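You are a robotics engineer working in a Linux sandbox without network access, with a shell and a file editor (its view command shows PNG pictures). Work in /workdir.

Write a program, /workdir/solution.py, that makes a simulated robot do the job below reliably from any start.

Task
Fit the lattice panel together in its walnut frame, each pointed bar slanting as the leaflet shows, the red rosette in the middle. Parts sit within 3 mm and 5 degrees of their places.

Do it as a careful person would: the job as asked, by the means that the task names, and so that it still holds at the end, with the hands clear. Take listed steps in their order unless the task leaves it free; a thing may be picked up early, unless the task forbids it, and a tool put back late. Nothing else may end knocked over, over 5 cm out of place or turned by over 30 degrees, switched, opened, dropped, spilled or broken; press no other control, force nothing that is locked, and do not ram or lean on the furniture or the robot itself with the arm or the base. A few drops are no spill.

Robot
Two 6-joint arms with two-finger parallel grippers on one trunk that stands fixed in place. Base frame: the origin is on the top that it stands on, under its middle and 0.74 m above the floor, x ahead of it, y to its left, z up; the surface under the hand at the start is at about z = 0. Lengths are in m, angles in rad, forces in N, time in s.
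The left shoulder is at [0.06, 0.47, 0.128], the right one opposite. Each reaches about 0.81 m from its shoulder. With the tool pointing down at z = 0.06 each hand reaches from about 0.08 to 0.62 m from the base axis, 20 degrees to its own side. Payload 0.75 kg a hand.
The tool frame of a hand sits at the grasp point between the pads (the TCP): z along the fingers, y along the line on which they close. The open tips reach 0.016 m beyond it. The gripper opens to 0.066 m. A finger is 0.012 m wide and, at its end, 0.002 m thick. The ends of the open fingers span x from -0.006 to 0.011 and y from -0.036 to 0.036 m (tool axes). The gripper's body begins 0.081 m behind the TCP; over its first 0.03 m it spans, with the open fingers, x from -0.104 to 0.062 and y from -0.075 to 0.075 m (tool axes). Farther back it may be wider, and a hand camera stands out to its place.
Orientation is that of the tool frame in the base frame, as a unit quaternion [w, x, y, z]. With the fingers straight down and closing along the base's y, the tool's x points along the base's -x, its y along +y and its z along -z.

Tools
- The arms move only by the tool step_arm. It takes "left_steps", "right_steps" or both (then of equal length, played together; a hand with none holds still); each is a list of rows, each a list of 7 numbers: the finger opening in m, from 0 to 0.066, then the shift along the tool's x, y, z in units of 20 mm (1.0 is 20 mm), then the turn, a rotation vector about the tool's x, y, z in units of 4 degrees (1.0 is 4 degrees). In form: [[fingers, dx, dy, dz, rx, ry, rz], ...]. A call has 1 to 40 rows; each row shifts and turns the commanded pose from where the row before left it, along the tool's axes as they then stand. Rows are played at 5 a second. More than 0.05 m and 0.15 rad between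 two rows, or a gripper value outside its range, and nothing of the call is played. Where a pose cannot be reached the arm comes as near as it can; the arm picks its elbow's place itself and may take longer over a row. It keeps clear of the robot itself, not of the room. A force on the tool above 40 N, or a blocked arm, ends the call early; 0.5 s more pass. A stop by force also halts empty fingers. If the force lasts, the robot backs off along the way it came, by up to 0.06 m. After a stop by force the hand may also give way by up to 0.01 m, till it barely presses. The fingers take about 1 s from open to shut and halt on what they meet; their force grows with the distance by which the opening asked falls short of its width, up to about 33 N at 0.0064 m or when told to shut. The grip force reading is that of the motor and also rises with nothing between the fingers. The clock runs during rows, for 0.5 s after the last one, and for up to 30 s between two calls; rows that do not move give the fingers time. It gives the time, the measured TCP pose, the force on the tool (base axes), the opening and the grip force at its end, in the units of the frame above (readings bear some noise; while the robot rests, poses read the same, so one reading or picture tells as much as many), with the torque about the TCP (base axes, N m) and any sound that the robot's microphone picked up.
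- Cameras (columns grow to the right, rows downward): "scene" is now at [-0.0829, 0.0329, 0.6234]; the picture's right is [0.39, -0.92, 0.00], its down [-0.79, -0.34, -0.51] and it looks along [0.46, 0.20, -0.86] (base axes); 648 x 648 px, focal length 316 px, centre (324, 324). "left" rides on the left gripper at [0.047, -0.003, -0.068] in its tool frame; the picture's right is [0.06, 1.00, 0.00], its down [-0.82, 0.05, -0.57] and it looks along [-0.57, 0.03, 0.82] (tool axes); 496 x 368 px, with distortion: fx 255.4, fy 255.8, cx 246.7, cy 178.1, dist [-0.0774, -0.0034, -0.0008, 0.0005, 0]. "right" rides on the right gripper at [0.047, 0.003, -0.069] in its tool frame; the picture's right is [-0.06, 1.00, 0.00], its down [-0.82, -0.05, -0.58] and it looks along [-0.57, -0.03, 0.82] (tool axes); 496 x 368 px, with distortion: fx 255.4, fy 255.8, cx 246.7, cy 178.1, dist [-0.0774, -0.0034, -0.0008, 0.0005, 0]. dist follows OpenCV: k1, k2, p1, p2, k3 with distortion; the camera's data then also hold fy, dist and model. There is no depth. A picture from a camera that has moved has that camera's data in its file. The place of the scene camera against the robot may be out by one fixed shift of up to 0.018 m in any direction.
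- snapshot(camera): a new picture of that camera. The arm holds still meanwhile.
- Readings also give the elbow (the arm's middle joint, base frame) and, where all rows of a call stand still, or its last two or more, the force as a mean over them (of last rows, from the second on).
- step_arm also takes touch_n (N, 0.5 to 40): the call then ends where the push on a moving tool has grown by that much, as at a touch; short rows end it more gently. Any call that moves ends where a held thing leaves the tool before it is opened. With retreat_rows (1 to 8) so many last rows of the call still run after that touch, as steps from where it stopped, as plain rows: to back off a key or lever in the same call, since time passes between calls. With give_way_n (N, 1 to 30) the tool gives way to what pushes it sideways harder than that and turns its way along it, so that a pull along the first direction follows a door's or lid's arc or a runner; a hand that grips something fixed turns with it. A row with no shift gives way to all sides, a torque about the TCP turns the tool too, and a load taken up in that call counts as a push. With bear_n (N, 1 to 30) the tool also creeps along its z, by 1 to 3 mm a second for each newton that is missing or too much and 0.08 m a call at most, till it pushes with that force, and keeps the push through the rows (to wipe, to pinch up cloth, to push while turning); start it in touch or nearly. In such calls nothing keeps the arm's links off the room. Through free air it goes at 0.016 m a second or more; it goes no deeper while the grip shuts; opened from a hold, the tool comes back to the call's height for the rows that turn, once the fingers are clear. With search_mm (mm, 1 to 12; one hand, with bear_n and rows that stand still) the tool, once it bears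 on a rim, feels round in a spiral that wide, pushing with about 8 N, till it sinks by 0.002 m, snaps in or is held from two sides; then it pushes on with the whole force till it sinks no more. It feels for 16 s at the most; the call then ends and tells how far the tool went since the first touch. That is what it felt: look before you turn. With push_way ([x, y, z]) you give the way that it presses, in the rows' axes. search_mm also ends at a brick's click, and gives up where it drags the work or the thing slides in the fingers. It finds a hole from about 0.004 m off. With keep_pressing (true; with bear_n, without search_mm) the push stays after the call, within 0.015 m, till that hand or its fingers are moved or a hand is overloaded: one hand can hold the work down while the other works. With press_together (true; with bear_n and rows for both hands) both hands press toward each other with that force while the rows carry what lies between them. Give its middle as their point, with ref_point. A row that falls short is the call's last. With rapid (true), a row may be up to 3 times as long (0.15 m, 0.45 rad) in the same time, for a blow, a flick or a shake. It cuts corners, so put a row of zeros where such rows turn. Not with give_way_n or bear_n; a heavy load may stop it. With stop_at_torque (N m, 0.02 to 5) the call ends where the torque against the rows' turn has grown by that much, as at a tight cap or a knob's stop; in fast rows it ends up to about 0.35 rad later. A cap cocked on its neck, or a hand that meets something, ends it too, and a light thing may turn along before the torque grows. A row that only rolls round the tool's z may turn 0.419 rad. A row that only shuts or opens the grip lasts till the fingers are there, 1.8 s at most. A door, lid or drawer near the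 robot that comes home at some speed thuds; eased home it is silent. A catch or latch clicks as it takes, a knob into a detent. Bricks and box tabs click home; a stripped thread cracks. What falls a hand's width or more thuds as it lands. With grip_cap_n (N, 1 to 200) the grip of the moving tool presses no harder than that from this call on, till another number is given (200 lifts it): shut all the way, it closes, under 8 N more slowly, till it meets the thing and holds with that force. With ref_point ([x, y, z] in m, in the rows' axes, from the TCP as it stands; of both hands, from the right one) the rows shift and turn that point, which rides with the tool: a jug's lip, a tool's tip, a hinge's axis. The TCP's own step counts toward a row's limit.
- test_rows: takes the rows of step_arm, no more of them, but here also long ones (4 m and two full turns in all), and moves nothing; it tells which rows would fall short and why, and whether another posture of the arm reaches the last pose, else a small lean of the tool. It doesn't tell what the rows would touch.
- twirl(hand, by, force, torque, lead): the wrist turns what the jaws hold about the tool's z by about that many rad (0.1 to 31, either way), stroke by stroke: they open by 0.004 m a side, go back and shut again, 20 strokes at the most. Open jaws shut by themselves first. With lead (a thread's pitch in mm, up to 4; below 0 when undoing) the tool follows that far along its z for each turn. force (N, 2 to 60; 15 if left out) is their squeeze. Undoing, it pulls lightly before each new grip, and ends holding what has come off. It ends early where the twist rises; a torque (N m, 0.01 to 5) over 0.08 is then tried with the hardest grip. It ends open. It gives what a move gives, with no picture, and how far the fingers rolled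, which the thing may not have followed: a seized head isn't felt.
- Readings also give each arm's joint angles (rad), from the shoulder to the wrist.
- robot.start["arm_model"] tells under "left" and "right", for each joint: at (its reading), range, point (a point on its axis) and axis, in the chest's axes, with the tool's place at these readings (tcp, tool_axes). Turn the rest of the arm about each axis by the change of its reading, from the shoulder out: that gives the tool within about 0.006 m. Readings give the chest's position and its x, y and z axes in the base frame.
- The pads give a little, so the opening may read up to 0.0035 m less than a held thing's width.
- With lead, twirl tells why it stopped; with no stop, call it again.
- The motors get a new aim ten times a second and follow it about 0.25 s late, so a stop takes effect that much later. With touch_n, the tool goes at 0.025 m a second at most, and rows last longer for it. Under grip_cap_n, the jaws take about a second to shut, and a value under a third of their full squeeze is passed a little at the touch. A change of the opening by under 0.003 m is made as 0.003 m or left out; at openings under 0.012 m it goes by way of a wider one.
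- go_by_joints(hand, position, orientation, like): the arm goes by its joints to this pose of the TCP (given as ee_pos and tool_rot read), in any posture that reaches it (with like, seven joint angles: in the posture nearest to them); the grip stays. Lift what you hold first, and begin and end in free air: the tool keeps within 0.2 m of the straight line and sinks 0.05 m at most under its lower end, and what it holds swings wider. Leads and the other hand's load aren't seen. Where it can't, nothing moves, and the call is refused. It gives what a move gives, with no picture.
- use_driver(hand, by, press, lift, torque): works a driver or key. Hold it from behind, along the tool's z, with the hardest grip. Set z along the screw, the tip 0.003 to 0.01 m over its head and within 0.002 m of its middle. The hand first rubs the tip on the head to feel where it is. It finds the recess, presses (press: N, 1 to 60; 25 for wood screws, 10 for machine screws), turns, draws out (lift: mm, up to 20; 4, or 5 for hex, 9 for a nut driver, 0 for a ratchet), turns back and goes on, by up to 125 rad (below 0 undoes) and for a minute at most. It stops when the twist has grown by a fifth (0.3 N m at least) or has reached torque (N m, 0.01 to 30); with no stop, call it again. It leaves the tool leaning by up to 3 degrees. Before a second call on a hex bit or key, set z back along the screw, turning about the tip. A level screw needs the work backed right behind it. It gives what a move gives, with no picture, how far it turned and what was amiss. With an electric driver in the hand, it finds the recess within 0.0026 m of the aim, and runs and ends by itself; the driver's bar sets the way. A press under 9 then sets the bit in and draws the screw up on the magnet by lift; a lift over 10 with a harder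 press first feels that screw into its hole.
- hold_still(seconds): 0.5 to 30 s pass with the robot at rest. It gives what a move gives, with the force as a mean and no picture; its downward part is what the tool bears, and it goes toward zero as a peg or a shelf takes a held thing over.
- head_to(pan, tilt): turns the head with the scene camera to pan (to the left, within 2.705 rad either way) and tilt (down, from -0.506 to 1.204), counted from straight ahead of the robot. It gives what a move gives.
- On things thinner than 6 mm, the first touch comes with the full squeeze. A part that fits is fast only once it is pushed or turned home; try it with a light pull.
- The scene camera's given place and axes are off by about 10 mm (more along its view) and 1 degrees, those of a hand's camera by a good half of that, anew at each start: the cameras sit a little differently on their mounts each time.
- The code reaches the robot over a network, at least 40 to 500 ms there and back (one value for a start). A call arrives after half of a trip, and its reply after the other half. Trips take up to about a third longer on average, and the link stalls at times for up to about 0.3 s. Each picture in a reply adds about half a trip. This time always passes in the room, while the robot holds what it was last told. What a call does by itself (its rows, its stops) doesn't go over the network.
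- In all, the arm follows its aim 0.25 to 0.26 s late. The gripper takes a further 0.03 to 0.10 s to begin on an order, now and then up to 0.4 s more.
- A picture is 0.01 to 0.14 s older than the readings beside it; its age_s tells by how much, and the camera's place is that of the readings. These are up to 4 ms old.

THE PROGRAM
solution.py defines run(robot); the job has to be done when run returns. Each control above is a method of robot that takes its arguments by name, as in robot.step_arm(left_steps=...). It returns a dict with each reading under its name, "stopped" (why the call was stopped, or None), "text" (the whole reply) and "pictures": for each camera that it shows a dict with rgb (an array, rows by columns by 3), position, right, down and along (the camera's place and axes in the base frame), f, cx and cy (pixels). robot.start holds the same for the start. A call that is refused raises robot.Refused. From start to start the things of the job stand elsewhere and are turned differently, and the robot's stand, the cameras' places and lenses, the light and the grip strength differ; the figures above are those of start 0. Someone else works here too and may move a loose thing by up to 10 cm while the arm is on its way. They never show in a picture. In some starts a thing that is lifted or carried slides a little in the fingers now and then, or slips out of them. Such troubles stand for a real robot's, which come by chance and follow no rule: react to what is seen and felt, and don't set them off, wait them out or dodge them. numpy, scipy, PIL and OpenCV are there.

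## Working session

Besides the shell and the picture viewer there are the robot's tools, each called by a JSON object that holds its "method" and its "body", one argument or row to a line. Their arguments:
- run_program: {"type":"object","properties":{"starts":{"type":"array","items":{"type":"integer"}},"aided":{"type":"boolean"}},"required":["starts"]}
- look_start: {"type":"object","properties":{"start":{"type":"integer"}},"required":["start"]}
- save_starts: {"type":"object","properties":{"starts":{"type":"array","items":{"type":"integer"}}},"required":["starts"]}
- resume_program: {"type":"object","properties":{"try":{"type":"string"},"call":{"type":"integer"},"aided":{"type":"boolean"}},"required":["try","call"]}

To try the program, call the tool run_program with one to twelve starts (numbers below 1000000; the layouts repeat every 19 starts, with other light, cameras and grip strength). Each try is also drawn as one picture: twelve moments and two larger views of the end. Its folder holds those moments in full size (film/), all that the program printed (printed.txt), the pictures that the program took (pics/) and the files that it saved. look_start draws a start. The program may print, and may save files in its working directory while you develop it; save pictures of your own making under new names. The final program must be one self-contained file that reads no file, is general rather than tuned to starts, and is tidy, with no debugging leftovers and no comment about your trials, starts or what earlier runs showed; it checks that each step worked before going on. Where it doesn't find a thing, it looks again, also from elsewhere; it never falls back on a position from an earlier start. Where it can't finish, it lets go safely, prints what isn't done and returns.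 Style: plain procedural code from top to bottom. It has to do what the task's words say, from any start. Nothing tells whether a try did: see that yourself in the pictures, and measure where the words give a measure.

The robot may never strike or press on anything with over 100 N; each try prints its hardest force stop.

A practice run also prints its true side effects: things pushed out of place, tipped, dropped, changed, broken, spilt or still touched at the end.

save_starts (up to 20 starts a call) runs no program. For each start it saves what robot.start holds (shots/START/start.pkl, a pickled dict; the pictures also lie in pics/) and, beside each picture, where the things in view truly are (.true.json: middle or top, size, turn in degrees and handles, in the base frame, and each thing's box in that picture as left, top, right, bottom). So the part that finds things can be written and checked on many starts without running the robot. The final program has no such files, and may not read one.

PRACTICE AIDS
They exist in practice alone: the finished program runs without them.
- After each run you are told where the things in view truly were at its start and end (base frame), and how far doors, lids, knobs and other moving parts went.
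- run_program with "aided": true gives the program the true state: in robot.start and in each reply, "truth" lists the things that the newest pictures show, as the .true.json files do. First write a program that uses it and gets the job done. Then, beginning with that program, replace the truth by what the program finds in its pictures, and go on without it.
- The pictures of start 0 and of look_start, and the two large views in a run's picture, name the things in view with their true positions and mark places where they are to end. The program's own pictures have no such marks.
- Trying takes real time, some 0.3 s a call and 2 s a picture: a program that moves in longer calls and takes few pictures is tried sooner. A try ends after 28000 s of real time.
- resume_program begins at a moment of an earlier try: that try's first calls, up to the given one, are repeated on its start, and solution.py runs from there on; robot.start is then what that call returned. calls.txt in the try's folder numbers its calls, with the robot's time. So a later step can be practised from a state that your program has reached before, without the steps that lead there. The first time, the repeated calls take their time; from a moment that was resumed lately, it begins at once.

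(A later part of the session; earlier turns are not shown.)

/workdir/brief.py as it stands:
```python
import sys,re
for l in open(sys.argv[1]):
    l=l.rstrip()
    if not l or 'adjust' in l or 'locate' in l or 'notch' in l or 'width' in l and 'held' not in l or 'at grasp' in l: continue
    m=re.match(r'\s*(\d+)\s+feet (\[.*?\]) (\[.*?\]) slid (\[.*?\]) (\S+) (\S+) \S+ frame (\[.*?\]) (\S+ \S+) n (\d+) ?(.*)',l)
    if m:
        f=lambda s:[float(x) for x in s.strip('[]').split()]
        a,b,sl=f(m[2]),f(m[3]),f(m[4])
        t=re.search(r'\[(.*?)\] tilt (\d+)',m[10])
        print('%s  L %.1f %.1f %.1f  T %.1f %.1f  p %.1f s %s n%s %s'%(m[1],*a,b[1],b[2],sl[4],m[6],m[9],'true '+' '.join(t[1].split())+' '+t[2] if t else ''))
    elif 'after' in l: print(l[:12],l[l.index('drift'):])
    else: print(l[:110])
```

```bash
cd /workdir; for s in 200 201; do echo == $s; python3 brief.py runs/017_start$s/notes.txt | grep -v ' L \|  hover\|  lead\|  home\|  trail\|  down\|release\|held slid' | cut -c1-170 | awk '/DROP/{f=1} f' | head -120; done
```

```text
== 200
 195 DROP upper [359.8 206.8  66. ] frame [372.9  52.4]
 195 LOST 0.0
 204 survey [374.3  52.3] ['strip', 'strip', 'bar', 'bar', 'bar', 'bar', 'bar', 'bar', 'bar', 'bar', 'rosette'
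 220 inspect 0.99/51/-1.5 0.98/45/-1.6 - - - - - . - - . - -
 224 inspect 0.95/45/-1.5 0.99/47/-1.5 - - - . - - - - - - .
 229 inspect 0.95/49/-1.3 0.98/50/-2.0 - - - - - - - - . - -
 229 fallen strip [406.6  55.4  19.8] yaw -87 lean [-2.3  2.6] support 0.94 met 34 n 30 true [405.  50.  15.] 
 229 fallen strip [340.6  50.2  18. ] yaw -85 lean [2.2 1.9] support 0.96 met 31 n 31 true [341.  46.  15.] ya
 229 fallen strip [340.1  49.9  17.1] yaw -86 lean [ 2.4 -0.3] support 0.95 met 31 n 32 true [341.  46.  15.] 
 229 search 0 [('strip', 359, 207, 9), ('strip', 296, 294, 9), ('strip', 340, 50, 18)] [1, 1, 0, 0, 0, 0, 0, 0
 229 move strip [340.6  50.2  18. ] -> [ 0. 32.] left pitch 0 cost 12.0 direct 12.0
 247 fallen strip [340.6  50.9  16.9] yaw -86 lean [1.7 1. ] support 0.96 met 36 n 33 true [341.  46.  15.] ya
 247 move strip [359.5 207.5   9. ] -> [ 0. 32.] left pitch 0 cost 0.0 direct 0.0
 271 DROP upper [358.1 179.2  52.1] frame [372.8  52.5]
 271 LOST 0.0
 280 survey [374.3  52.3] ['strip', 'strip', 'bar', 'bar', 'bar', 'bar', 'bar', 'bar', 'bar', 'bar', 'rosette'
 297 inspect 0.98/51/-1.7 0.98/38/-1.7 - - - - - . - - . - -
 301 inspect 0.96/45/-1.6 0.99/47/-1.5 - - - . - - - - - - .
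 306 inspect 0.95/50/-1.3 0.98/51/-2.0 - - - - - - - - . - -
 306 fallen strip [405.5  55.3  17.1] yaw -87 lean [-1.6  1.1] support 0.95 met 33 n 40 true [405.  50.  15.] 
 306 fallen strip [340.6  49.8  18. ] yaw -85 lean [2.  1.9] support 0.95 met 32 n 41 true [341.  46.  15.] ya
 306 fallen flat_strip [346.7  50.    8.5] yaw -86 lean [-19.   -0.5] support 0.94 met 15 n 42 true [341.  46.
 306 search 0 [('strip', 296, 294, 9), ('strip', 338, 198, 9), ('strip', 405, 55, 17)] [1, 1, 0, 0, 0, 0, 0, 0
 306 move strip [405.5  55.3  17.1] -> [ 0. 32.] left pitch 0 cost 12.0 direct 12.0
 325 fallen strip [404.4  55.   17. ] yaw -86 lean [0.9 1. ] support 0.97 met 36 n 43 true [405.  50.  15.] ya
 325 move strip [296.5 294.5   9. ] -> [ 0. 32.] left pitch 0 cost 0.0 direct 0.0
 370   after drift [-1.3  5.7]
 370 move strip [338.5 198.5   9. ] -> [  0. -32.] left pitch 0 cost 0.0 direct 0.0
 377 fallen flat_strip [340.9 196.5  -0.6] yaw 18 lean [-15.1   2.1] support 0.94 met 29 n 56 true [344. 195. 
 377 move flat_strip [340.9 196.5  -0.6] -> [  0. -32.] left pitch 0 cost 8.7 direct 8.7
 390 HAND OVER (array([0.2, 0.1, 0.1]), np.float64(150.0))
 405   offered [-0.6 -1.   0.4 -0.5  0.1 -0.2] support 0.97 met 60 [ 2.5 -0.4 -1.8 -0.   0.  -0.1] n 60
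 407   offered [-0.9 -0.1 -1.   0.9  0.6  0. ] support 0.91 met 57 [ 1.6 -1.1  0.7 -0.3  0.2  0.1] n 61
 409   offered [-10.1   0.1  -0.9   0.3  -1.2   0.1] support 0.93 met 57 [ 1.1 -1.6 -1.  -0.2  0.   0.3] n 62
 413   taken 0.0072 0.017
 417 SET DOWN
 432 move upper [205. 175.   9.] -> [  0. -32.] left pitch 0 cost 0.5 direct 0.5
 483   after drift [-2.8  6.2]
 483 move rosette [506.5 453.5  13. ] -> [0. 0.] left pitch 0 cost 0.0 direct 0.0
 504 DROP rosette [445.2 248.4  56.2] frame [370.7  52.1]
 504 LOST 0.0
 514 survey [374.3  52.3] ['bar', 'bar', 'bar', 'bar', 'bar', 'bar', 'bar', 'bar', 'rosette']
 526 inspect 0.98/45/-1.4 0.98/35/-1.4 0.97/31/-3.9 0.97/30/-1.5 - - - . - - . - -
 531 inspect 0.99/39/-1.6 0.99/44/-1.3 0.97/33/-1.8 0.98/25/-2.2 - . - - - - - - .
 536 inspect 0.96/39/-1.7 0.97/41/-3.0 0.95/30/-1.3 0.88/31/-1.7 - - - - - - . - -
 536 search 0 [('rosette', 452, 237, 13)] [1, 1, 1, 1, 0, 0, 0, 0, 0, 0, 0, 0, 0]
 536 move rosette [452.5 237.5  13. ] -> [0. 0.] left pitch -12 cost 0.8 direct 0.8
 556 survey [374.3  52.3] ['bar', 'bar', 'bar', 'bar', 'bar', 'bar', 'bar', 'bar', 'rosette']
 568 inspect 0.98/45/-1.6 0.98/36/-1.5 0.97/32/-2.2 0.98/30/-1.4 - - - . - - . - -
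 573 inspect 0.98/38/-1.6 0.99/44/-1.4 0.96/30/-2.3 0.97/25/-2.3 - . - - - - - - .
 578 inspect 0.96/40/-1.6 0.96/41/-3.0 0.96/30/-1.4 0.89/29/-1.7 - - - - - - . - -
 578 search 0 [('rosette', 377, 294, 13)] [1, 1, 1, 1, 0, 0, 0, 0, 0, 0, 0, 0, 0]
 578 move rosette [377.5 294.5  13. ] -> [0. 0.] left pitch 0 cost 0.0 direct 0.0
 587 fallen rosette [378.  294.   13.9] yaw 1 lean [-5.1 16.4] support 0.87 met 58 n 93 true [381. 288.  13.] 
 592 fallen rosette [378.1 293.8  13.8] yaw 0 lean [-5.6 16.9] support 0.87 met 57 n 96 true [381. 288.  13.] 
 605 DROP rosette [401.4  49.4  51.9] frame [370.6  52.2]
 605 LOST 0.0
 616 survey [374.3  52.3] ['bar', 'bar', 'bar', 'bar', 'bar', 'bar', 'bar', 'bar']
 629 inspect 0.57/44/-1.4 0.98/35/-1.4 0.96/32/-3.3 0.54/30/-1.5 - - - . - - . - -
 633 inspect 0.73/38/-1.5 0.98/43/-1.4 0.97/33/-1.9 0.55/29/-2.3 - . - - - - - - .
 638 inspect 0.73/39/-1.8 0.97/40/-3.1 0.93/30/-1.5 0.64/31/-5.2 - - - - - - . - -
 638 fallen rosette [416.6  32.1  36.3] yaw -0 lean [-1.   0.4] support 0.96 met 50 n 101 true [417.  27.  37.
 638 fallen rosette [419.5  30.   34.1] yaw -1 lean [-2.  -1.9] support 0.96 met 42 n 102 true [417.  27.  37.
 638 fallen rosette [418.1  32.7  36. ] yaw 1 lean [5.2 4.5] support 0.82 met 37 n 103 true [417.  27.  37.] y
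 638 search 0 [('rosette', 416, 32, 36)] [1, 1, 1, 0, 0, 0, 0, 0, 0, 0, 0, 0, 0]
 652 survey [374.3  52.3] ['bar', 'bar', 'bar', 'bar', 'bar', 'bar', 'bar', 'bar']
 672 inspect 0.55/47/-1.4 0.83/40/-1.4 0.96/31/-3.4 0.53/29/-1.5 - - - - - - . - -
 676 inspect 0.68/41/-1.5 0.90/45/-1.2 0.97/33/-1.9 0.57/30/-2.1 - . - - - - - - .
 681 inspect 0.61/44/-1.8 0.86/46/-2.7 0.94/30/-1.4 0.67/31/-4.7 - - - - - - . - -
 681 fallen flat_strip [368.7  85.6  20. ] yaw 2 lean [40.9  4.3] support 0.96 met 22 n 107 true [369.  79.  1
 681 fallen strip [367.4  84.2  16.6] yaw 4 lean [-1.6  0.2] support 0.97 met 32 n 108 true [369.  79.  15.] y
 681 fallen strip [324.4  14.9  21. ] yaw 5 lean [1.4 1.4] support 0.51 met 20 n 109 true [338.  45.  15.] yaw
 681 search 1 [('strip', 367, 84, 16)] [1, 1, 1, 0, 0, 0, 0, 0, 0, 0, 0, 0, 0]
 681 move strip [367.4  84.2  16.6] -> [  0. -32.] left pitch 0 cost 12.0 direct 12.0
 700 fallen strip [367.   82.8  18.7] yaw 5 lean [1.2 1.6] support 0.98 met 36 n 110 true [369.  79.  15.] yaw
 700 move strip [367.   82.8  18.7] -> [  0. -32.] left pitch 0 cost 17.0 direct 17.0
 707 fallen strip [367.4  84.6  18.3] yaw 4 lean [-0.6  1.1] support 0.98 met 36 n 111 true [369.  79.  15.] y
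 707 move strip [367.4  84.6  18.3] -> [  0. -32.] left pitch 0 cost 22.0 direct 22.0
 714 fallen strip [367.5  83.4  16.9] yaw 4 lean [0.9 0.8] support 0.98 met 35 n 112 true [369.  79.  15.] yaw
 714 move strip [367.5  83.4  16.9] -> [  0. -32.] left pitch 0 cost 27.0 direct 27.0
 720 fallen strip [367.4  84.5  17.7] yaw 4 lean [-0.5  1. ] support 0.96 met 36 n 113 true [369.  79.  15.] y
 720 move strip [367.4  84.5  17.7] -> [  0. -32.] left pitch 0 cost 32.0 direct 32.0
 728 fallen strip [367.7  83.3  16.9] yaw 4 lean [0.8 0.7] support 0.99 met 36 n 114 true [369.  79.  15.] yaw
 728 move strip [367.7  83.3  16.9] -> [  0. -32.] left pitch 0 cost 37.0 direct 37.0
 734 fallen strip [368.8  84.1  15.9] yaw 4 lean [-0.2  0.3] support 0.97 met 33 n 115 true [369.  79.  15.] y
 791 survey [370.3  52.3] ['bar', 'bar', 'bar', 'bar', 'bar', 'bar', 'bar', 'bar']
 826 inspect 0.56/46/-1.4 0.84/39/-1.5 0.96/30/-2.5 0.55/30/-1.5 - - - . - - . - -
 831 inspect 0.66/41/-1.5 0.90/45/-1.2 0.97/31/-2.2 0.56/29/-2.3 - . - - - - - - .
 836 inspect 0.62/45/-1.8 0.86/46/-2.7 0.94/30/-1.5 0.65/32/-3.4 - - - - - - . - -
 836 fallen strip [368.4  86.4  21.9] yaw 4 lean [-2.3 -0.6] support 0.97 met 32 n 119 true [369.  79.  15.] y
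 836 fallen strip [366.7  84.4  16.7] yaw 4 lean [-1.5  0.2] support 0.97 met 32 n 120 true [369.  79.  15.] y
 836 fallen strip [324.7  15.1  21.5] yaw 5 lean [1.5 1.6] support 0.52 met 20 n 121 true [338.  45.  15.] yaw
 836 search 2 [('strip', 587, -179, 9), ('strip', 599, -155, 9), ('strip', 569, 324, 9), ('flat_strip', 398, -
 836 move strip [368.4  86.4  21.9] -> [  0. -32.] left pitch 0 cost 12.0 direct 12.0
 854 fallen strip [367.6  83.6  16.9] yaw 4 lean [0.5 0.7] support 0.98 met 36 n 122 true [369.  79.  15.] yaw
 854 move strip [367.6  83.6  16.9] -> [  0. -32.] left pitch 0 cost 17.0 direct 17.0
 860 fallen strip [367.9  84.4  16.3] yaw 4 lean [-0.3  0.5] support 0.98 met 36 n 123 true [369.  79.  15.] y
 860 move strip [367.9  84.4  16.3] -> [  0. -32.] left pitch 0 cost 22.0 direct 22.0
 867 fallen strip [368.4  83.8  16.2] yaw 4 lean [0.7 0.7] support 0.98 met 34 n 124 true [369.  79.  15.] yaw
 867 move strip [368.4  83.8  16.2] -> [  0. -32.] left pitch 0 cost 27.0 direct 27.0
 873 fallen strip [368.1  84.3  15.8] yaw 4 lean [-0.2  0.5] support 0.98 met 34 n 125 true [369.  79.  15.] y
 873 move strip [368.1  84.3  15.8] -> [  0. -32.] left pitch 0 cost 32.0 direct 32.0
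 880 fallen strip [367.4  83.5  16.8] yaw 4 lean [1.  0.8] support 0.98 met 34 n 126 true [369.  79.  15.] yaw
 880 move strip [367.4  83.5  16.8] -> [  0. -32.] left pitch 0 cost 37.0 direct 37.0
 885 fallen strip [368.9  84.6  16.3] yaw 4 lean [-0.3  0.6] support 0.97 met 33 n 127 true [369.  79.  15.] y
 885 move strip [569.5 324.5   9. ] -> [  0. -32.] left pitch 12 cost 4.1 direct 4.1
 896 fallen strip [612.3 286.6  18.1] yaw 1 lean [-23.1  -0.3] support 0.36 met 14 n 128 true [402.  49.  15.]
 896 move strip [ 587.5 -179.5    9. ] -> [  0. -32.] right pitch -12 cost 16.6 direct 16.6
 910 fallen strip [ 606.8 -148.2   13.5] yaw -9 lean [52.3 -6.5] support 0.59 met 30 n 130 true [402.  49.  15
 970 survey [370.3  52.3] ['bar', 'bar', 'bar', 'bar', 'bar', 'bar', 'bar', 'bar']
1005 inspect 0.56/47/-1.4 0.84/40/-1.4 0.96/32/-3.5 0.55/30/-1.5 - - - . - - . - -
1010 inspect 0.66/40/-1.6 0.90/45/-1.2 0.97/32/-2.4 0.56/29/-2.2 - . - - - - - - .
1014 inspect 0.61/45/-1.7 0.86/46/-2.7 0.95/30/-1.5 0.62/32/-4.8 - - - - - - . - -
1014 fallen strip [367.2  86.4  22.1] yaw 4 lean [-2.2  0.4] support 0.95 met 30 n 134 true [369.  79.  15.] y
1014 fallen strip [368.7  84.5  16.2] yaw 4 lean [-1.5  1. ] support 0.96 met 31 n 135 true [369.  79.  15.] y
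1014 fallen strip [327.7  15.5  21.1] yaw 5 lean [1.1 1.4] support 0.53 met 21 n 136 true [338.  45.  15.] yaw
1014 search 3 [('strip', 584, -179, 9), ('strip', 563, 330, 9), ('strip', 602, -155, 9), ('strip', 392, -587, 
1014 move strip [368.7  84.5  16.2] -> [  0. -32.] left pitch 0 cost 12.0 direct 12.0
1033 fallen strip [368.5  83.7  16.5] yaw 4 lean [0.5 0.7] support 0.99 met 35 n 137 true [369.  79.  15.] yaw
1033 move strip [368.5  83.7  16.5] -> [  0. -32.] left pitch 0 cost 17.0 direct 17.0
== 201
 355 DROP bar [387.6 138.8  70.2] frame [330.7 156.1]
 355 LOST 0.0
 363 survey [334.3 156.3] ['bar', 'bar', 'bar', 'bar', 'bar', 'bar']
 376 inspect 0.95/44/-1.7 0.95/34/-1.8 0.94/35/-1.5 0.73/21/-1.7 0.93/36/-2.0 - - - - - . 0.98/18/-1.3 -
 380 inspect 0.92/37/-1.7 0.95/44/-1.5 0.95/35/-1.5 0.74/23/-2.1 0.92/36/-2.4 . - - - - - 0.94/22/-0.6 -
 385 inspect 0.96/37/-1.7 0.98/43/-1.9 0.86/23/-1.9 0.86/31/-4.7 0.92/37/-1.8 - 0.52/17/-0.7 - - - . 0.99/22/-
 385 fallen flat_bar [392.8 161.6  12.1] yaw -65 lean [19.5  5.6] support 0.88 met 15 n 77 true [401. 148.  21
 385 fallen flat_bar [406.9 152.9  13.6] yaw -48 lean [20.   0.1] support 0.88 met 14 n 78 true [401. 148.  21
 385 fallen flat_bar [411.1 153.2  15.3] yaw -38 lean [-9.7 -3. ] support 0.88 met 17 n 79 true [401. 148.  21
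 385 search 0 [('bar', 164, -272, 9), ('bar', 356, -107, 9), ('bar', 326, -239, 9), ('bar', 83, -113, 9), ('ba
 385 move flat_bar [411.1 153.2  15.3] -> [ 64. -64.] left pitch 0 cost 18.4 direct 18.4
 396 fallen flat_bar [406.1 149.   19.3] yaw -55 lean [ -5.6 -19. ] support 0.97 met 38 n 80 true [401. 148.  
 401 fallen flat_bar [405.9 149.4  21.1] yaw -54 lean [ -9.9 -17.4] support 0.97 met 29 n 81 true [401. 148.  
 404 fallen flat_bar [405.4 149.8  21. ] yaw -54 lean [ -8.8 -17.2] support 0.96 met 28 n 82 true [401. 148.  
 410 BLOCKED [-1.6  3.4 -6.9  0.7  0.6  0.2]
 411 move flat_bar [405.4 149.8  21. ] -> [ 64. -64.] left pitch 0 cost 17.5 direct 17.5
 412 fallen flat_bar [405.5 151.2  20.5] yaw -54 lean [ -5.2 -17.3] support 0.98 met 33 n 83 true [401. 150.  
 416 fallen flat_bar [405.  151.4  21. ] yaw -54 lean [-10.  -16.8] support 0.97 met 37 n 84 true [401. 150.  
 419 fallen flat_bar [405.1 151.6  21.1] yaw -54 lean [ -9.8 -16.8] support 0.98 met 25 n 85 true [401. 150.  
 425 BLOCKED [-2.4  2.8 -7.3  0.5  1.1  0.3]
 426 move flat_bar [405.1 151.6  21.1] -> [ 64. -64.] left pitch 0 cost 22.5 direct 22.5
 428 fallen flat_bar [405.  154.   20.7] yaw -53 lean [ -5.5 -16.3] support 0.97 met 32 n 86 true [400. 152.  
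 431 fallen flat_bar [404.8 154.   20.9] yaw -53 lean [ -8.9 -16.7] support 0.96 met 25 n 87 true [400. 152.  
 434 fallen flat_bar [404.9 154.   21.1] yaw -53 lean [ -8.3 -16.5] support 0.99 met 25 n 88 true [400. 152.  
 442 HAND OVER (array([0.3, 0.1, 0.1]), np.float64(150.0))
 452   offered [ 0.7  0.3 -1.1 -0.7 -3.   0. ] support 0.93 met 35 [-0.9  0.6 -2.7 -0.3  0.4  0. ] n 90
 454   offered [ 0.2 -0.   3.6 -1.   2.6 -0.1] support 0.92 met 32 [ 0.1  0.1 -1.6 -0.3  0.3  0.2] n 91
 455   offered [ 0.1 -0.  -0.3 -1.1  0.4 -0.2] support 0.95 met 33 [-0.4  0.1  0.5 -0.3  0.2  0.3] n 92
 459   taken 0.007 0.0169
 463 SET DOWN
 477 move bar [230. -25.   9.] -> [64. 64.] left pitch 0 cost 0.7 direct 0.7
 507 DROP bar [355.4 173.6  57.6] frame [330.4 159. ]
 507 LOST 0.0
 515 survey [330.3 160.3] ['bar', 'bar', 'bar', 'bar', 'bar', 'bar']
 531 inspect 0.86/46/-1.5 0.96/35/-1.6 0.97/22/-1.5 0.73/22/-1.8 0.66/37/-2.3 - - - - - . 0.98/20/-1.3 -
 535 inspect 0.88/36/-1.8 0.95/44/-1.7 0.95/18/-1.8 0.80/24/-1.7 0.81/36/-2.1 . - - - - - 0.93/22/-0.7 -
 540 inspect 0.84/35/-1.9 0.98/43/-3.3 0.90/24/-2.0 0.93/33/-1.6 0.77/37/-1.8 - - - - - . 0.97/22/-2.2 -
 540 fallen bar [385.8 196.2  18.4] yaw 0 lean [-1.6  5.4] support 0.89 met 20 n 99 true [338. 149.  36.] yaw 
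 540 fallen bar [386.1 195.1  16.7] yaw 1 lean [-1.6  2. ] support 0.92 met 17 n 100 true [338. 149.  36.] yaw
 540 fallen bar [272.9 123.9  20.1] yaw 2 lean [ 0.9 -3. ] support 0.86 met 20 n 101 true [262. 157.  15.] yaw
 540 search 0 [('bar', 164, -272, 9), ('bar', 83, -113, 9), ('bar', 326, -239, 9), ('bar', 356, -107, 9), ('ba
 540 move bar [385.8 196.2  18.4] -> [ 64. -64.] left pitch 0 cost 12.3 direct 12.3
 555 move bar [ 239. -114.    9.] -> [-64.  64.] left pitch 23 cost 1.7 direct 1.7
 573 DROP bar [244.   50.7  69.6] frame [329.8 159.8]
 573 LOST 0.0
 582 survey [330.3 160.3] ['bar', 'bar', 'bar', 'bar', 'bar', 'bar']
 597 inspect 0.85/46/-1.6 0.92/35/-1.7 0.96/35/-1.5 0.75/21/-1.8 0.65/37/-2.3 - - . - - . 0.97/20/-1.3 -
 602 inspect 0.89/36/-1.7 0.94/44/-1.6 0.96/18/-1.7 0.81/23/-1.5 0.82/37/-2.1 . - - - - - 0.97/22/-0.6 -
 606 inspect 0.82/35/-1.9 0.98/43/-3.3 0.91/23/-2.0 0.93/33/-1.4 0.75/37/-1.8 - - - - - . 0.98/23/-2.2 -
 606 fallen bar [388.9 197.2  20.4] yaw -4 lean [-2.7 13.7] support 0.87 met 21 n 109 true [338. 149.  36.] ya
 606 fallen bar [386.8 195.2  16.6] yaw 1 lean [-1.7  1.8] support 0.93 met 14 n 110 true [338. 149.  36.] yaw
 606 fallen bar [389.7 126.8  23.9] yaw 7 lean [3.1 4.4] support 0.57 met 10 n 111 true [338. 149.  36.] yaw -
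 606 search 0 [('bar', 164, -272, 9), ('bar', 356, -107, 9), ('bar', 326, -239, 9), ('bar', 83, -113, 9), ('ba
 606 move bar [388.9 197.2  20.4] -> [ 64. -64.] left pitch 23 cost 13.6 direct 13.6
 618 fallen bar [379.9 195.2  17.8] yaw 2 lean [-3.5 -8.3] support 0.83 met 16 n 112 true [338. 149.  36.] yaw
 622 fallen bar [358.6 206.8  26.4] yaw -20 lean [-6.9  1. ] support 0.14 met 5 n 113 true [338. 149.  36.] ya
 622 move bar [379.9 195.2  17.8] -> [ 64. -64.] left pitch 0 cost 17.0 direct 17.0
 631 move bar [167.  84.   9.] -> [64. 64.] left pitch 12 cost 0.8 direct 0.8
 635 fallen flat_bar [169.1  84.4   3.6] yaw 63 lean [-2.5  0.1] support 0.99 met 30 n 116 true [164.  86.   4
 635 move bar [ 164. -273.    9.] -> [  0. -64.] right pitch 23 cost 3.2 direct 3.2
 684   after drift [-6.   6.3]
 684 move bar [ 326. -240.    9.] -> [ 64. -64.] right pitch 33 cost 4.1 direct 4.1
 728   after drift [-5.4  6.4]
 728 move bar [ 356. -108.    9.] -> [ 0. 64.] left pitch 33 cost 4.4 direct 4.4
 773   after drift [-5.2  7.7]
 773 move bar [506. -18.   9.] -> [-64. -64.] right pitch 33 cost 9.0 direct 9.0
 784 fallen bar [504.3 -20.7  13.5] yaw -86 lean [1.8 4.4] support 0.80 met 25 n 156 true [499. -19.   9.] yaw
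 823   after drift [-5.3  7.2]
 823 move bar [  83. -114.    9.] -> [64. 64.] right pitch 0 cost 3.3 direct inf
 835 SET DOWN
 849 move bar [230. -25.   9.] -> [-64.  64.] left pitch 0 cost 0.5 direct 0.5
 895   after drift [-6.9  9.1]
 895 move flat_bar [169.1  84.4   3.6] -> [64. 64.] left pitch 0 cost 5.8 direct 5.8
 904 HAND OVER (array([0.3, 0.1, 0.1]), np.float64(150.0))
 917   offered [ 0.5  1.8  1.9 -0.2  0.4 -1. ] support 0.92 met 28 [-1.4  0.3  2.5  0.1 -0.2 -0.1] n 185
 918   offered [ 0.3  0.   0.3 -1.1 -0.   0.2] support 0.86 met 30 [ 0.6 -1.8 -0.7 -0.3  0.4  0.3] n 186
 920   offered [ 0.3  0.4  0.2 -0.1  0.   0.2] support 0.84 met 37 [ 1.5 -2.  -0.1 -0.2  0.2 -0. ] n 187
 923   taken 0.007 0.0169
 926 SET DOWN
 941 move bar [230. -25.   9.] -> [64. 64.] left pitch 0 cost 0.5 direct 0.5
 992   after drift [-3.9  8.8]
1000 survey [330.3 160.3] []
1012 inspect 0.94/44/-1.5 0.82/33/-1.7 0.94/33/-1.5 0.87/23/-1.7 0.64/37/-2.1 0.95/26/-2.1 - 0.94/15/-1.8 0.96
1017 inspect 0.89/34/-1.5 0.77/43/-1.5 0.97/31/-1.4 0.90/23/-1.7 0.60/37/-2.6 0.86/12/-1.9 . 0.96/15/-1.3 0.97
1022 inspect 0.92/33/-1.7 0.90/43/-1.7 0.81/22/-1.8 0.95/31/-1.4 0.54/37/-3.1 0.96/16/-1.2 - 0.94/17/-1.2 0.96
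1022 fallen bar [396.3 220.9  17. ] yaw -42 lean [-0.8 -3.3] support 0.92 met 21 n 204 true [389. 223.  15.] y
1022 fallen bar [264.9 223.4  17.7] yaw 45 lean [-2.1  4.5] support 0.96 met 21 n 205 true [260. 222.  15.] ya
1022 fallen bar [260.7  98.2  18.9] yaw -47 lean [  2.3 -12.4] support 0.96 met 21 n 206 true [263.  94.  15.]
1022 search 0 [('bar', 264, 223, 17)] [1, 1, 1, 1, 1, 1, 0, 1, 1, 1, 1, 1, 1]
1022 move bar [264.9 223.4  17.7] -> [64.  0.] left pitch 0 cost 12.1 direct 12.1
1035 fallen bar [265.2 220.5  25.2] yaw 45 lean [-14.7  20. ] support 0.75 met 19 n 207 true [260. 222.  15.] 
1038 fallen bar [257.  213.8  15.7] yaw 49 lean [-1.2 -2.7] support 0.98 met 14 n 208 true [260. 222.  15.] ya
1041 move bar [257.  213.8  15.7] -> [64.  0.] left pitch 0 cost 17.0 direct 17.0
1055 survey [330.3 160.3] []
1068 inspect 0.95/44/-1.5 0.82/33/-1.6 0.94/33/-1.5 0.86/22/-1.7 0.63/37/-2.2 0.92/27/-1.3 - 0.90/16/-1.9 0.95
1072 inspect 0.88/34/-1.7 0.77/43/-1.5 0.96/31/-1.4 0.88/24/-1.7 0.60/37/-2.5 0.77/11/-1.7 - 0.98/16/-1.2 0.96
1077 inspect 0.91/33/-1.8 0.89/43/-1.7 0.82/22/-1.9 0.95/31/-1.4 0.54/37/-3.0 0.98/16/-1.2 - 0.92/17/-1.2 0.96
1077 fallen bar [398.2 218.5  15.7] yaw -44 lean [-0.5  2.5] support 0.96 met 21 n 214 true [389. 223.  15.] y
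1077 fallen bar [267.  225.9  17.4] yaw 45 lean [-1.9  4.7] support 0.96 met 21 n 215 true [260. 222.  15.] ya
1077 fallen bar [266.6  92.8  19.1] yaw -45 lean [ 1.5 -5.8] support 0.94 met 22 n 216 true [263.  94.  15.] y
1077 search 1 [('bar', 398, 218, 15)] [1, 1, 1, 1, 1, 1, 0, 1, 1, 1, 1, 1, 1]
1077 move bar [398.2 218.5  15.7] -> [64.  0.] left pitch 12 cost 12.8 direct 12.8
1088 fallen bar [395.4 221.7  17.8] yaw -43 lean [0.5 0.8] support 0.91 met 27 n 217 true [389. 223.  15.] yaw
1091 fallen bar [396.7 220.7  14.9] yaw -43 lean [ 2.9 -0.6] support 0.93 met 19 n 218 true [389. 223.  15.] y
1094 fallen bar [401.2 217.3  16.1] yaw -43 lean [5.9 2.1] support 0.90 met 26 n 219 true [389. 223.  15.] yaw
1096 fallen bar [396.7 220.8  15.3] yaw -45 lean [  2.1 -13.2] support 0.82 met 16 n 220 true [389. 223.  15.]
1101 fallen bar [401.4 212.   14.9] yaw -51 lean [-2.6  9.9] support 0.90 met 7 n 221 true [389. 223.  15.] ya
1101 move bar [396.7 220.8  15.3] -> [64.  0.] left pitch 0 cost 17.2 direct 17.2
1106 fallen bar [401.7 216.3  14.5] yaw -43 lean [ 3.5 -0.1] support 0.88 met 26 n 222 true [389. 223.  15.] y
1109 fallen bar [383.5 195.2  17.7] yaw -1 lean [-15.    5.1] support 0.64 met 19 n 223 true [389. 223.  15.] 
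1109 move bar [401.7 216.3  14.5] -> [64.  0.] left pitch 12 cost 22.8 direct 22.8
1112 fallen bar [399.9 216.9  16.6] yaw -43 lean [1.2 0.5] support 0.89 met 24 n 224 true [389. 223.  15.] yaw
1115 fallen bar [400.8 217.1  15.7] yaw -43 lean [ 3.2 -0. ] support 0.85 met 18 n 225 true [389. 223.  15.] y
1118 fallen bar [396.  220.2  19.5] yaw -43 lean [ 1.3 -2.2] support 0.84 met 25 n 226 true [389. 223.  15.] y
1120 fallen bar [401.8 215.9  14.6] yaw -43 lean [4.3 1.1] support 0.85 met 18 n 227 true [389. 223.  15.] yaw
1123 fallen bar [396.1 220.8  17.3] yaw -43 lean [1.4 2.2] support 0.77 met 18 n 228 true [389. 223.  15.] yaw
1126 fallen bar [402.1 215.8  15.2] yaw -43 lean [4.5 2.1] support 0.87 met 18 n 229 true [389. 223.  15.] yaw
1126 move bar [402.1 215.8  15.2] -> [64.  0.] left pitch 12 cost 27.8 direct 27.8
1179 survey [330.3 160.3] []
1214 inspect 0.94/44/-1.6 0.83/32/-1.6 0.94/31/-1.6 0.87/22/-1.8 0.64/37/-2.2 0.96/26/-1.5 - 0.94/15/-1.9 0.96
```

```bash
cd /workdir; for s in 202 203; do echo == $s; python3 brief.py runs/017_start$s/notes.txt | grep -v ' L \|  hover\|  lead\|  home\|  trail\|  down\|release\|held slid\|inspect\|offered\|survey' | cut -c1-150 | awk '/DROP/{f=1} f' | head -75; done
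```

```text
== 202
 278 DROP rosette [369.7 216.6  55.4] frame [337.6 148.5]
 278 LOST 0.0
 308 fallen rosette [355.1 211.6  28.9] yaw -0 lean [ -1.2 -29.3] support 0.85 met 42 n 51 true [354. 211.  31
 308 fallen rosette [387.3 243.5   8.7] yaw 0 lean [ -6.3 -10.4] support 0.89 met 18 n 53 true [354. 211.  31.
 308 search 0 [('rosette', 355, 211, 28)] [1, 1, 1, 1, 0, 0, 0, 0, 0, 0, 0, 0, 0]
 308 move rosette [355.1 211.6  28.9] -> [0. 0.] left pitch 0 cost 12.0 direct 12.0
 318 fallen rosette [353.8 212.4  31.7] yaw -0 lean [ 3.5 -8. ] support 0.83 met 59 n 54 true [354. 211.  31.]
 321 fallen rosette [354.8 211.6  29.1] yaw 0 lean [ -1.3 -29.7] support 0.74 met 72 n 55 true [354. 211.  31.
 324 fallen rosette [354.3 210.5  30.8] yaw -0 lean [-24.8  -0.2] support 0.82 met 78 n 56 true [354. 211.  31
 330 fallen rosette [355.  211.3  29.3] yaw 0 lean [ -2. -30.] support 0.82 met 61 n 57 true [354. 211.  31.] 
 334 fallen rosette [354.4 210.3  30. ] yaw 0 lean [-25.2  -1.3] support 0.81 met 78 n 58 true [354. 211.  31.
 339 fallen rosette [355.1 211.2  29.7] yaw 0 lean [ -2.  -30.1] support 0.87 met 63 n 59 true [354. 211.  31.
 339 move rosette [355.1 211.2  29.7] -> [0. 0.] left pitch 0 cost 17.0 direct 17.0
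 344 fallen rosette [353.4 212.8  31.8] yaw -0 lean [ 7.2 -5.1] support 0.85 met 52 n 60 true [354. 211.  31.]
 347 fallen rosette [354.8 211.7  29.6] yaw 1 lean [ -1.8 -32. ] support 0.69 met 64 n 61 true [354. 211.  31.
 350 fallen rosette [354.4 211.5  29.4] yaw -1 lean [12.9 11. ] support 0.81 met 79 n 62 true [354. 211.  31.]
 355 fallen rosette [355.3 211.8  28.5] yaw 1 lean [ -2.  -29.7] support 0.73 met 69 n 63 true [354. 211.  31.
 359 fallen rosette [354.2 210.2  30.3] yaw 0 lean [-25.7  -1.2] support 0.82 met 78 n 64 true [354. 211.  31.
 365 fallen rosette [355.  211.5  29.7] yaw 0 lean [ -1.9 -30.1] support 0.86 met 63 n 65 true [354. 211.  31.
 365 move rosette [355.  211.5  29.7] -> [0. 0.] left pitch 0 cost 22.0 direct 22.0
 370 fallen rosette [353.3 212.7  31.6] yaw -0 lean [ 9.5 -4.5] support 0.86 met 50 n 66 true [354. 211.  31.]
 373 fallen rosette [354.8 211.8  29.6] yaw 0 lean [ -1.5 -32. ] support 0.69 met 65 n 67 true [354. 211.  31.
 377 fallen rosette [354.4 211.3  29.4] yaw 2 lean [17.4  7.5] support 0.79 met 77 n 68 true [354. 211.  31.] 
 381 fallen rosette [355.7 211.9  29.3] yaw 0 lean [ -0.7 -29.7] support 0.86 met 82 n 69 true [354. 211.  31.
 386 fallen rosette [355.5 211.4  30.5] yaw -1 lean [  0.1 -30.4] support 0.86 met 82 n 70 true [354. 211.  31
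 425   after drift [ 8.7 -3.7]
 425 move bar [170. 171.   9.] -> [64. 64.] left pitch 0 cost 0.0 direct 0.0
 464   after drift [ 8.3 -2.8]
 464 move bar [305. -18.   9.] -> [-64.   0.] left pitch 0 cost 0.8 direct 0.8
 485 DROP bar [282.9 142.1  66.8] frame [338.7 148.7]
 485 LOST 0.0
 518 fallen bar [409.8 204.7  16.3] yaw -49 lean [-0.2  4.2] support 0.96 met 20 n 98 true [405. 208.  15.] ya
 518 fallen bar [290.9 153.5  13.7] yaw -66 lean [-19.5  -4.9] support 0.85 met 16 n 99 true [293. 146.  33.] 
 518 fallen bar [278.3 117.9  17. ] yaw -2 lean [0.7 1. ] support 0.86 met 20 n 100 true [293. 146.  33.] yaw 
 518 search 0 [('bar', 143, 84, 9), ('bar', 191, -98, 9), ('bar', 473, -131, 9), ('bar', 59, -77, 9), ('bar', 
 518 move bar [409.8 204.7  16.3] -> [64.  0.] left pitch 0 cost 12.0 direct 12.0
 531 fallen bar [415.  200.2  14.5] yaw -47 lean [3.2 9.8] support 0.97 met 14 n 101 true [405. 208.  15.] yaw
 534 fallen bar [395.2 178.3  14.7] yaw -2 lean [-0.1 -0.1] support 0.84 met 18 n 102 true [405. 208.  15.] ya
 540 move bar [395.2 178.3  14.7] -> [64.  0.] left pitch 0 cost 17.0 direct 17.0
 543 fallen flat_bar [407.7 209.6  13.1] yaw -50 lean [-38.4  -5.8] support 0.99 met 20 n 104 true [405. 208. 
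 543 move flat_bar [407.7 209.6  13.1] -> [64.  0.] left pitch 0 cost 34.3 direct 34.3
 549 fallen bar [409.6 204.1  14.2] yaw -47 lean [-0.1 -0.4] support 0.97 met 21 n 105 true [405. 208.  15.] y
 549 move bar [409.6 204.1  14.2] -> [64.  0.] left pitch 0 cost 27.0 direct 27.0
 553 fallen bar [411.5 203.3  19. ] yaw -47 lean [ 1.8 -1. ] support 0.87 met 24 n 106 true [405. 208.  15.] y
 557 fallen bar [411.7 204.1  15.4] yaw -47 lean [2.2 7.4] support 0.98 met 15 n 107 true [405. 208.  15.] yaw
 560 fallen bar [414.7 200.8  15.6] yaw -46 lean [ 2.1 10. ] support 0.97 met 10 n 108 true [405. 208.  15.] y
 563 fallen bar [394.5 179.   17.3] yaw 0 lean [ -0.9 -10.4] support 0.88 met 20 n 109 true [405. 208.  15.] y
 570 move bar [394.5 179.   17.3] -> [64.  0.] left pitch 0 cost 32.0 direct 32.0
 574 fallen bar [408.4 206.    8. ] yaw -49 lean [ -1.5 -15. ] support 0.92 met 11 n 111 true [405. 208.  15.]
 581 fallen bar [408.9 207.   15.5] yaw -47 lean [4.9 1. ] support 0.97 met 18 n 112 true [405. 208.  15.] yaw
 586 fallen bar [408.2 206.7  17.1] yaw -49 lean [ 2.5 -5.1] support 0.89 met 17 n 113 true [405. 208.  15.] y
 588 fallen bar [410.1 206.   14.8] yaw -47 lean [7.6 0.1] support 0.93 met 18 n 114 true [405. 208.  15.] yaw
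 591 fallen bar [414.5 201.   14.4] yaw -47 lean [0.1 0.5] support 0.86 met 22 n 115 true [405. 208.  15.] yaw
 593 fallen bar [390.7 177.3  13.8] yaw -4 lean [-1.1  3.1] support 0.83 met 15 n 116 true [405. 208.  15.] ya
 593 move bar [390.7 177.3  13.8] -> [64.  0.] left pitch 0 cost 37.0 direct 37.0
 599 fallen flat_bar [406.4 211.   12.5] yaw -51 lean [-40.7  -7.7] support 0.98 met 19 n 117 true [405. 208. 
 599 move bar [143.  84.   9.] -> [64.  0.] left pitch 12 cost 0.8 direct 0.8
 641   after drift [10.1 -4.2]
 641 move bar [434.  -6.   9.] -> [-64.  64.] left pitch 23 cost 1.6 direct 1.6
 678   after drift [10.5 -5.8]
 678 move bar [ 368. -150.    9.] -> [  0. -64.] right pitch 23 cost 2.3 direct 2.3
 699 DROP bar [355.7 -66.6  60. ] frame [340.9 145.8]
 699 LOST 0.0
 732 fallen bar [403.4 211.3  12.8] yaw -46 lean [-0.3 -4.5] support 0.96 met 19 n 146 true [408. 206.  15.] y
 732 fallen flat_bar [277.4 165.4  22.1] yaw -52 lean [ -4.6 -15.7] support 0.68 met 15 n 147 true [293. 142. 
 732 fallen flat_bar [274.5 170.8  11.6] yaw -38 lean [-8.6  1.3] support 0.82 met 14 n 148 true [293. 142.  2
 732 search 0 [('bar', 362, -68, 9), ('bar', 191, -98, 9), ('bar', 59, -77, 9), ('bar', 473, -131, 9), ('bar',
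 732 move bar [403.4 211.3  12.8] -> [ 64. -64.] left pitch 0 cost 12.0 direct 12.0
 746 fallen bar [413.6 204.   14.2] yaw -48 lean [6.9 0.8] support 0.92 met 17 n 149 true [408. 206.  15.] yaw
 750 fallen bar [414.7 202.1  13.3] yaw -47 lean [0.  2.4] support 0.96 met 17 n 150 true [408. 206.  15.] yaw
 752 fallen bar [411.7 204.4  16.2] yaw -48 lean [ 0.1 -1.2] support 0.88 met 25 n 151 true [408. 206.  15.] y
 754 fallen bar [411.5 205.9  18.4] yaw -47 lean [6.4 1.6] support 0.88 met 26 n 152 true [408. 206.  15.] yaw
 757 fallen bar [413.5 204.2  14.8] yaw -47 lean [-0.6  2.7] support 0.93 met 17 n 153 true [408. 206.  15.] y
 759 fallen bar [417.3 198.7  12.7] yaw -47 lean [3.6 8.9] support 0.98 met 13 n 154 true [408. 206.  15.] yaw
 759 move bar [417.3 198.7  12.7] -> [ 64. -64.] left pitch 12 cost 17.8 direct 17.8
== 203
 228 DROP upper [293.1 197.5  73.2] frame [336.4  44.5]
 228 LOST 0.0
 265 fallen strip [368.3  44.   15.5] yaw -89 lean [-1.5  0.5] support 0.95 met 34 n 29 true [372.  45.  15.] 
 265 fallen strip [303.6  46.7  17.6] yaw -89 lean [0.9 0.3] support 0.95 met 35 n 30 true [308.  44.  15.] ya
 265 fallen strip [300.8  35.9  20.5] yaw -89 lean [ 3.1 -0. ] support 0.95 met 32 n 31 true [308.  44.  15.] 
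 265 search 0 [('strip', 287, 372, 9), ('strip', 290, 195, 9), ('strip', 303, 46, 17)] [1, 1, 0, 0, 0, 0, 0, 0
 265 move strip [303.6  46.7  17.6] -> [ 0. 32.] left pitch 0 cost 12.0 direct 12.0
 287 fallen strip [303.9  43.9  16.1] yaw -88 lean [1.3 0.7] support 0.95 met 35 n 32 true [308.  44.  15.] ya
 287 move strip [290.5 195.5   9. ] -> [  0. -32.] left pitch 0 cost 0.0 direct 0.0
 343   after drift [-2.4  5.3]
 343 move strip [287.5 372.5   9. ] -> [ 0. 32.] left pitch 0 cost 0.0 direct 0.0
 395   after drift [-3.5  6.6]
 395 move rosette [380.5 429.5  13. ] -> [0. 0.] left pitch 0 cost 0.0 direct 0.0
 419 DROP rosette [336.5 144.   65.3] frame [333.   47.6]
 419 LOST 0.0
 454 fallen rosette [332.9 146.1  35.6] yaw 0 lean [-0.6  0.2] support 0.97 met 45 n 61 true [336. 146.  35.] 
 454 fallen rosette [331.5 146.3  34.5] yaw 1 lean [-1.3 -0.2] support 0.91 met 57 n 62 true [336. 146.  35.] 
 454 fallen rosette [337.8 151.6  28.8] yaw -1 lean [ 2.3 -0.5] support 0.99 met 33 n 63 true [336. 146.  35.]
 454 search 0 [('rosette', 332, 146, 35)] [1, 1, 1, 1, 0, 0, 0, 0, 0, 0, 0, 0, 0]
 454 move rosette [332.9 146.1  35.6] -> [0. 0.] left pitch 0 cost 12.0 direct 12.0
 465 fallen rosette [332.3 145.9  35.3] yaw 0 lean [-0.2 -2. ] support 0.94 met 76 n 64 true [336. 146.  35.] 
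 469 fallen rosette [332.6 145.9  34.8] yaw 0 lean [-0.1 -1.7] support 0.88 met 82 n 65 true [336. 146.  35.] 
 516   after drift [-3.5  6. ]
 516 move bar [188.  30.   9.] -> [64. 64.] left pitch 0 cost 0.2 direct 0.2
 563   after drift [-1.   4.1]
 563 move bar [ 413. -126.    9.] -> [-64. -64.] right pitch 0 cost 0.5 direct 0.5
 590 DROP bar [280.7  -3.7  54.8] frame [335.5  45.2]
 590 LOST 0.0
 630 fallen flat_bar [293.2 -10.3  27.2] yaw -94 lean [ 0.2 11.2] support 0.83 met 21 n 94 true [286.  -3.  55
 630 fallen flat_bar [290.3  -9.1  15.2] yaw -106 lean [-7. 10.] support 0.64 met 12 n 95 true [286.  -3.  55.
 630 fallen flat_bar [290.8  -5.1  17.1] yaw 76 lean [  1.4 -20.4] support 0.97 met 24 n 96 true [286.  -3.  5
 630 search 0 [('bar', 260, -329, 9), ('bar', 353, -293, 9), ('bar', 227, -209, 9), ('bar', 98, 45, 9), ('bar'
 630 move flat_bar [290.8  -5.1  17.1] -> [64.  0.] left pitch 23 cost 13.6 direct 13.6
 645 fallen flat_bar [287.6  -7.1  22.1] yaw 76 lean [  1.7 -19.4] support 0.89 met 21 n 97 true [286.  -3.  5
 650 fallen flat_bar [288.4  -3.5  24. ] yaw 76 lean [  6.7 -15.4] support 0.93 met 29 n 98 true [286.  -3.  5
 655 fallen flat_bar [287.5  -7.9  21.8] yaw 76 lean [  3.9 -19.1] support 0.92 met 23 n 99 true [286.  -3.  5
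 659 fallen flat_bar [287.7  -7.2  22.4] yaw 76 lean [  4.1 -19.3] support 0.94 met 25 n 100 true [286.  -3.  
 670 HAND OVER (array([0.3, 0.1, 0.1]), np.float64(150.0))
 693   taken 0.0067 0.0168
 698 SET DOWN
 716 move bar [ 152. -168.    9.] -> [-64. -64.] right pitch 0 cost 0.0 direct 0.0
 735 DROP bar [244.5 -49.   72.4] frame [335.6  44.3]
 735 LOST 0.0
 774 fallen bar [403.  103.7  12.5] yaw -49 lean [-1.1 12. ] support 0.95 met 15 n 111 true [403. 109.  15.] y
 774 fallen bar [301.6 103.7  20.4] yaw 88 lean [-1.4  6.2] support 0.84 met 19 n 112 true [403. 109.  15.] ya
 774 fallen bar [374.1  10.8  30.6] yaw -1 lean [ 9.1 -5.6] support 0.78 met 12 n 113 true [403. 109.  15.] ya
 774 search 0 [('bar', 260, -329, 9), ('bar', 353, -293, 9), ('bar', 224, -206, 9), ('bar', 89, -80, 9), ('bar
 774 move bar [403.  103.7  12.5] -> [64.  0.] left pitch 12 cost 12.8 direct 12.8
 787 fallen bar [402.8 106.2  20. ] yaw -45 lean [0.1 3.1] support 0.86 met 25 n 114 true [403. 109.  15.] yaw
 792 fallen bar [404.8 103.9  21.2] yaw -44 lean [-1.  -9.8] support 0.79 met 23 n 115 true [403. 109.  15.] y
 796 fallen bar [402.6 106.1  17.3] yaw -44 lean [-0.7  0.4] support 0.89 met 18 n 116 true [403. 109.  15.] y
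 799 fallen bar [418.6  91.9  10.3] yaw -44 lean [ 3.8 13.7] support 0.98 met 13 n 117 true [403. 109.  15.] y
 803 move bar [418.6  91.9  10.3] -> [64.  0.] left pitch 23 cost 26.6 direct 26.6
 808 move bar [ 443. -210.    9.] -> [-64. -64.] right pitch 0 cost 0.5 direct 0.5
 862   after drift [-1.   2.9]
 862 move bar [ 260. -330.    9.] -> [  0. -64.] right pitch 0 cost 0.0 direct 0.0
 910   after drift [-0.2  4.8]
 910 move bar [ 353. -294.    9.] -> [ 64. -64.] right pitch 12 cost 0.8 direct 0.8
 959   after drift [1.5 6.5]
 959 move bar [182.  27.   9.] -> [64.  0.] left pitch 12 cost 1.3 direct 1.3
1011   after drift [3.  5.4]
1011 move bar [98. 42.  9.] -> [ 0. 64.] left pitch -23 cost 1.6 direct 1.6
1061   after drift [2.3 4.8]
1061 move bar [ 224. -207.    9.] -> [-64.  64.] right pitch 23 cost 2.4 direct 2.4
1122   after drift [3.  4.1]
1122 move bar [ 89. -81.   9.] -> [-64.   0.] right pitch -23 cost 4.7 direct 4.7
1126 fallen flat_bar [ 90.1 -79.9   2.9] yaw 54 lean [ 1.5 -0.8] support 0.91 met 34 n 189 true [ 94. -80.   4
1126 move flat_bar [ 90.1 -79.9   2.9] -> [-64.   0.] left pitch 23 cost 13.3 direct 13.3
1145 BLOCKED [-1.   2.9 -6.2  1.   0.4 -0.1]
1146 move flat_bar [ 90.5 -81.5   3.7] -> [-64.   0.] left pitch 23 cost 17.2 direct 17.2
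1149 fallen flat_bar [ 85.7 -84.6  -1.5] yaw 55 lean [-0.8  3.5] support 0.91 met 24 n 193 true [ 94. -80.   4
1152 fallen flat_bar [ 86.1 -84.9  -0.3] yaw 55 lean [0.1 2.9] support 0.85 met 30 n 195 true [ 94. -80.   4.]
1155 fallen flat_bar [ 90.2 -81.8   3.1] yaw 54 lean [0.5 0.7] support 0.84 met 28 n 197 true [ 94. -80.   4.]
1167 move flat_bar [ 90.6 -81.6   3.5] -> [-64.   0.] left pitch 23 cost 22.4 direct 22.4
1171 fallen flat_bar [ 80.7 -82.6  -1.3] yaw 58 lean [0.1 3.6] support 0.87 met 30 n 200 true [ 89. -78.   4.]
```

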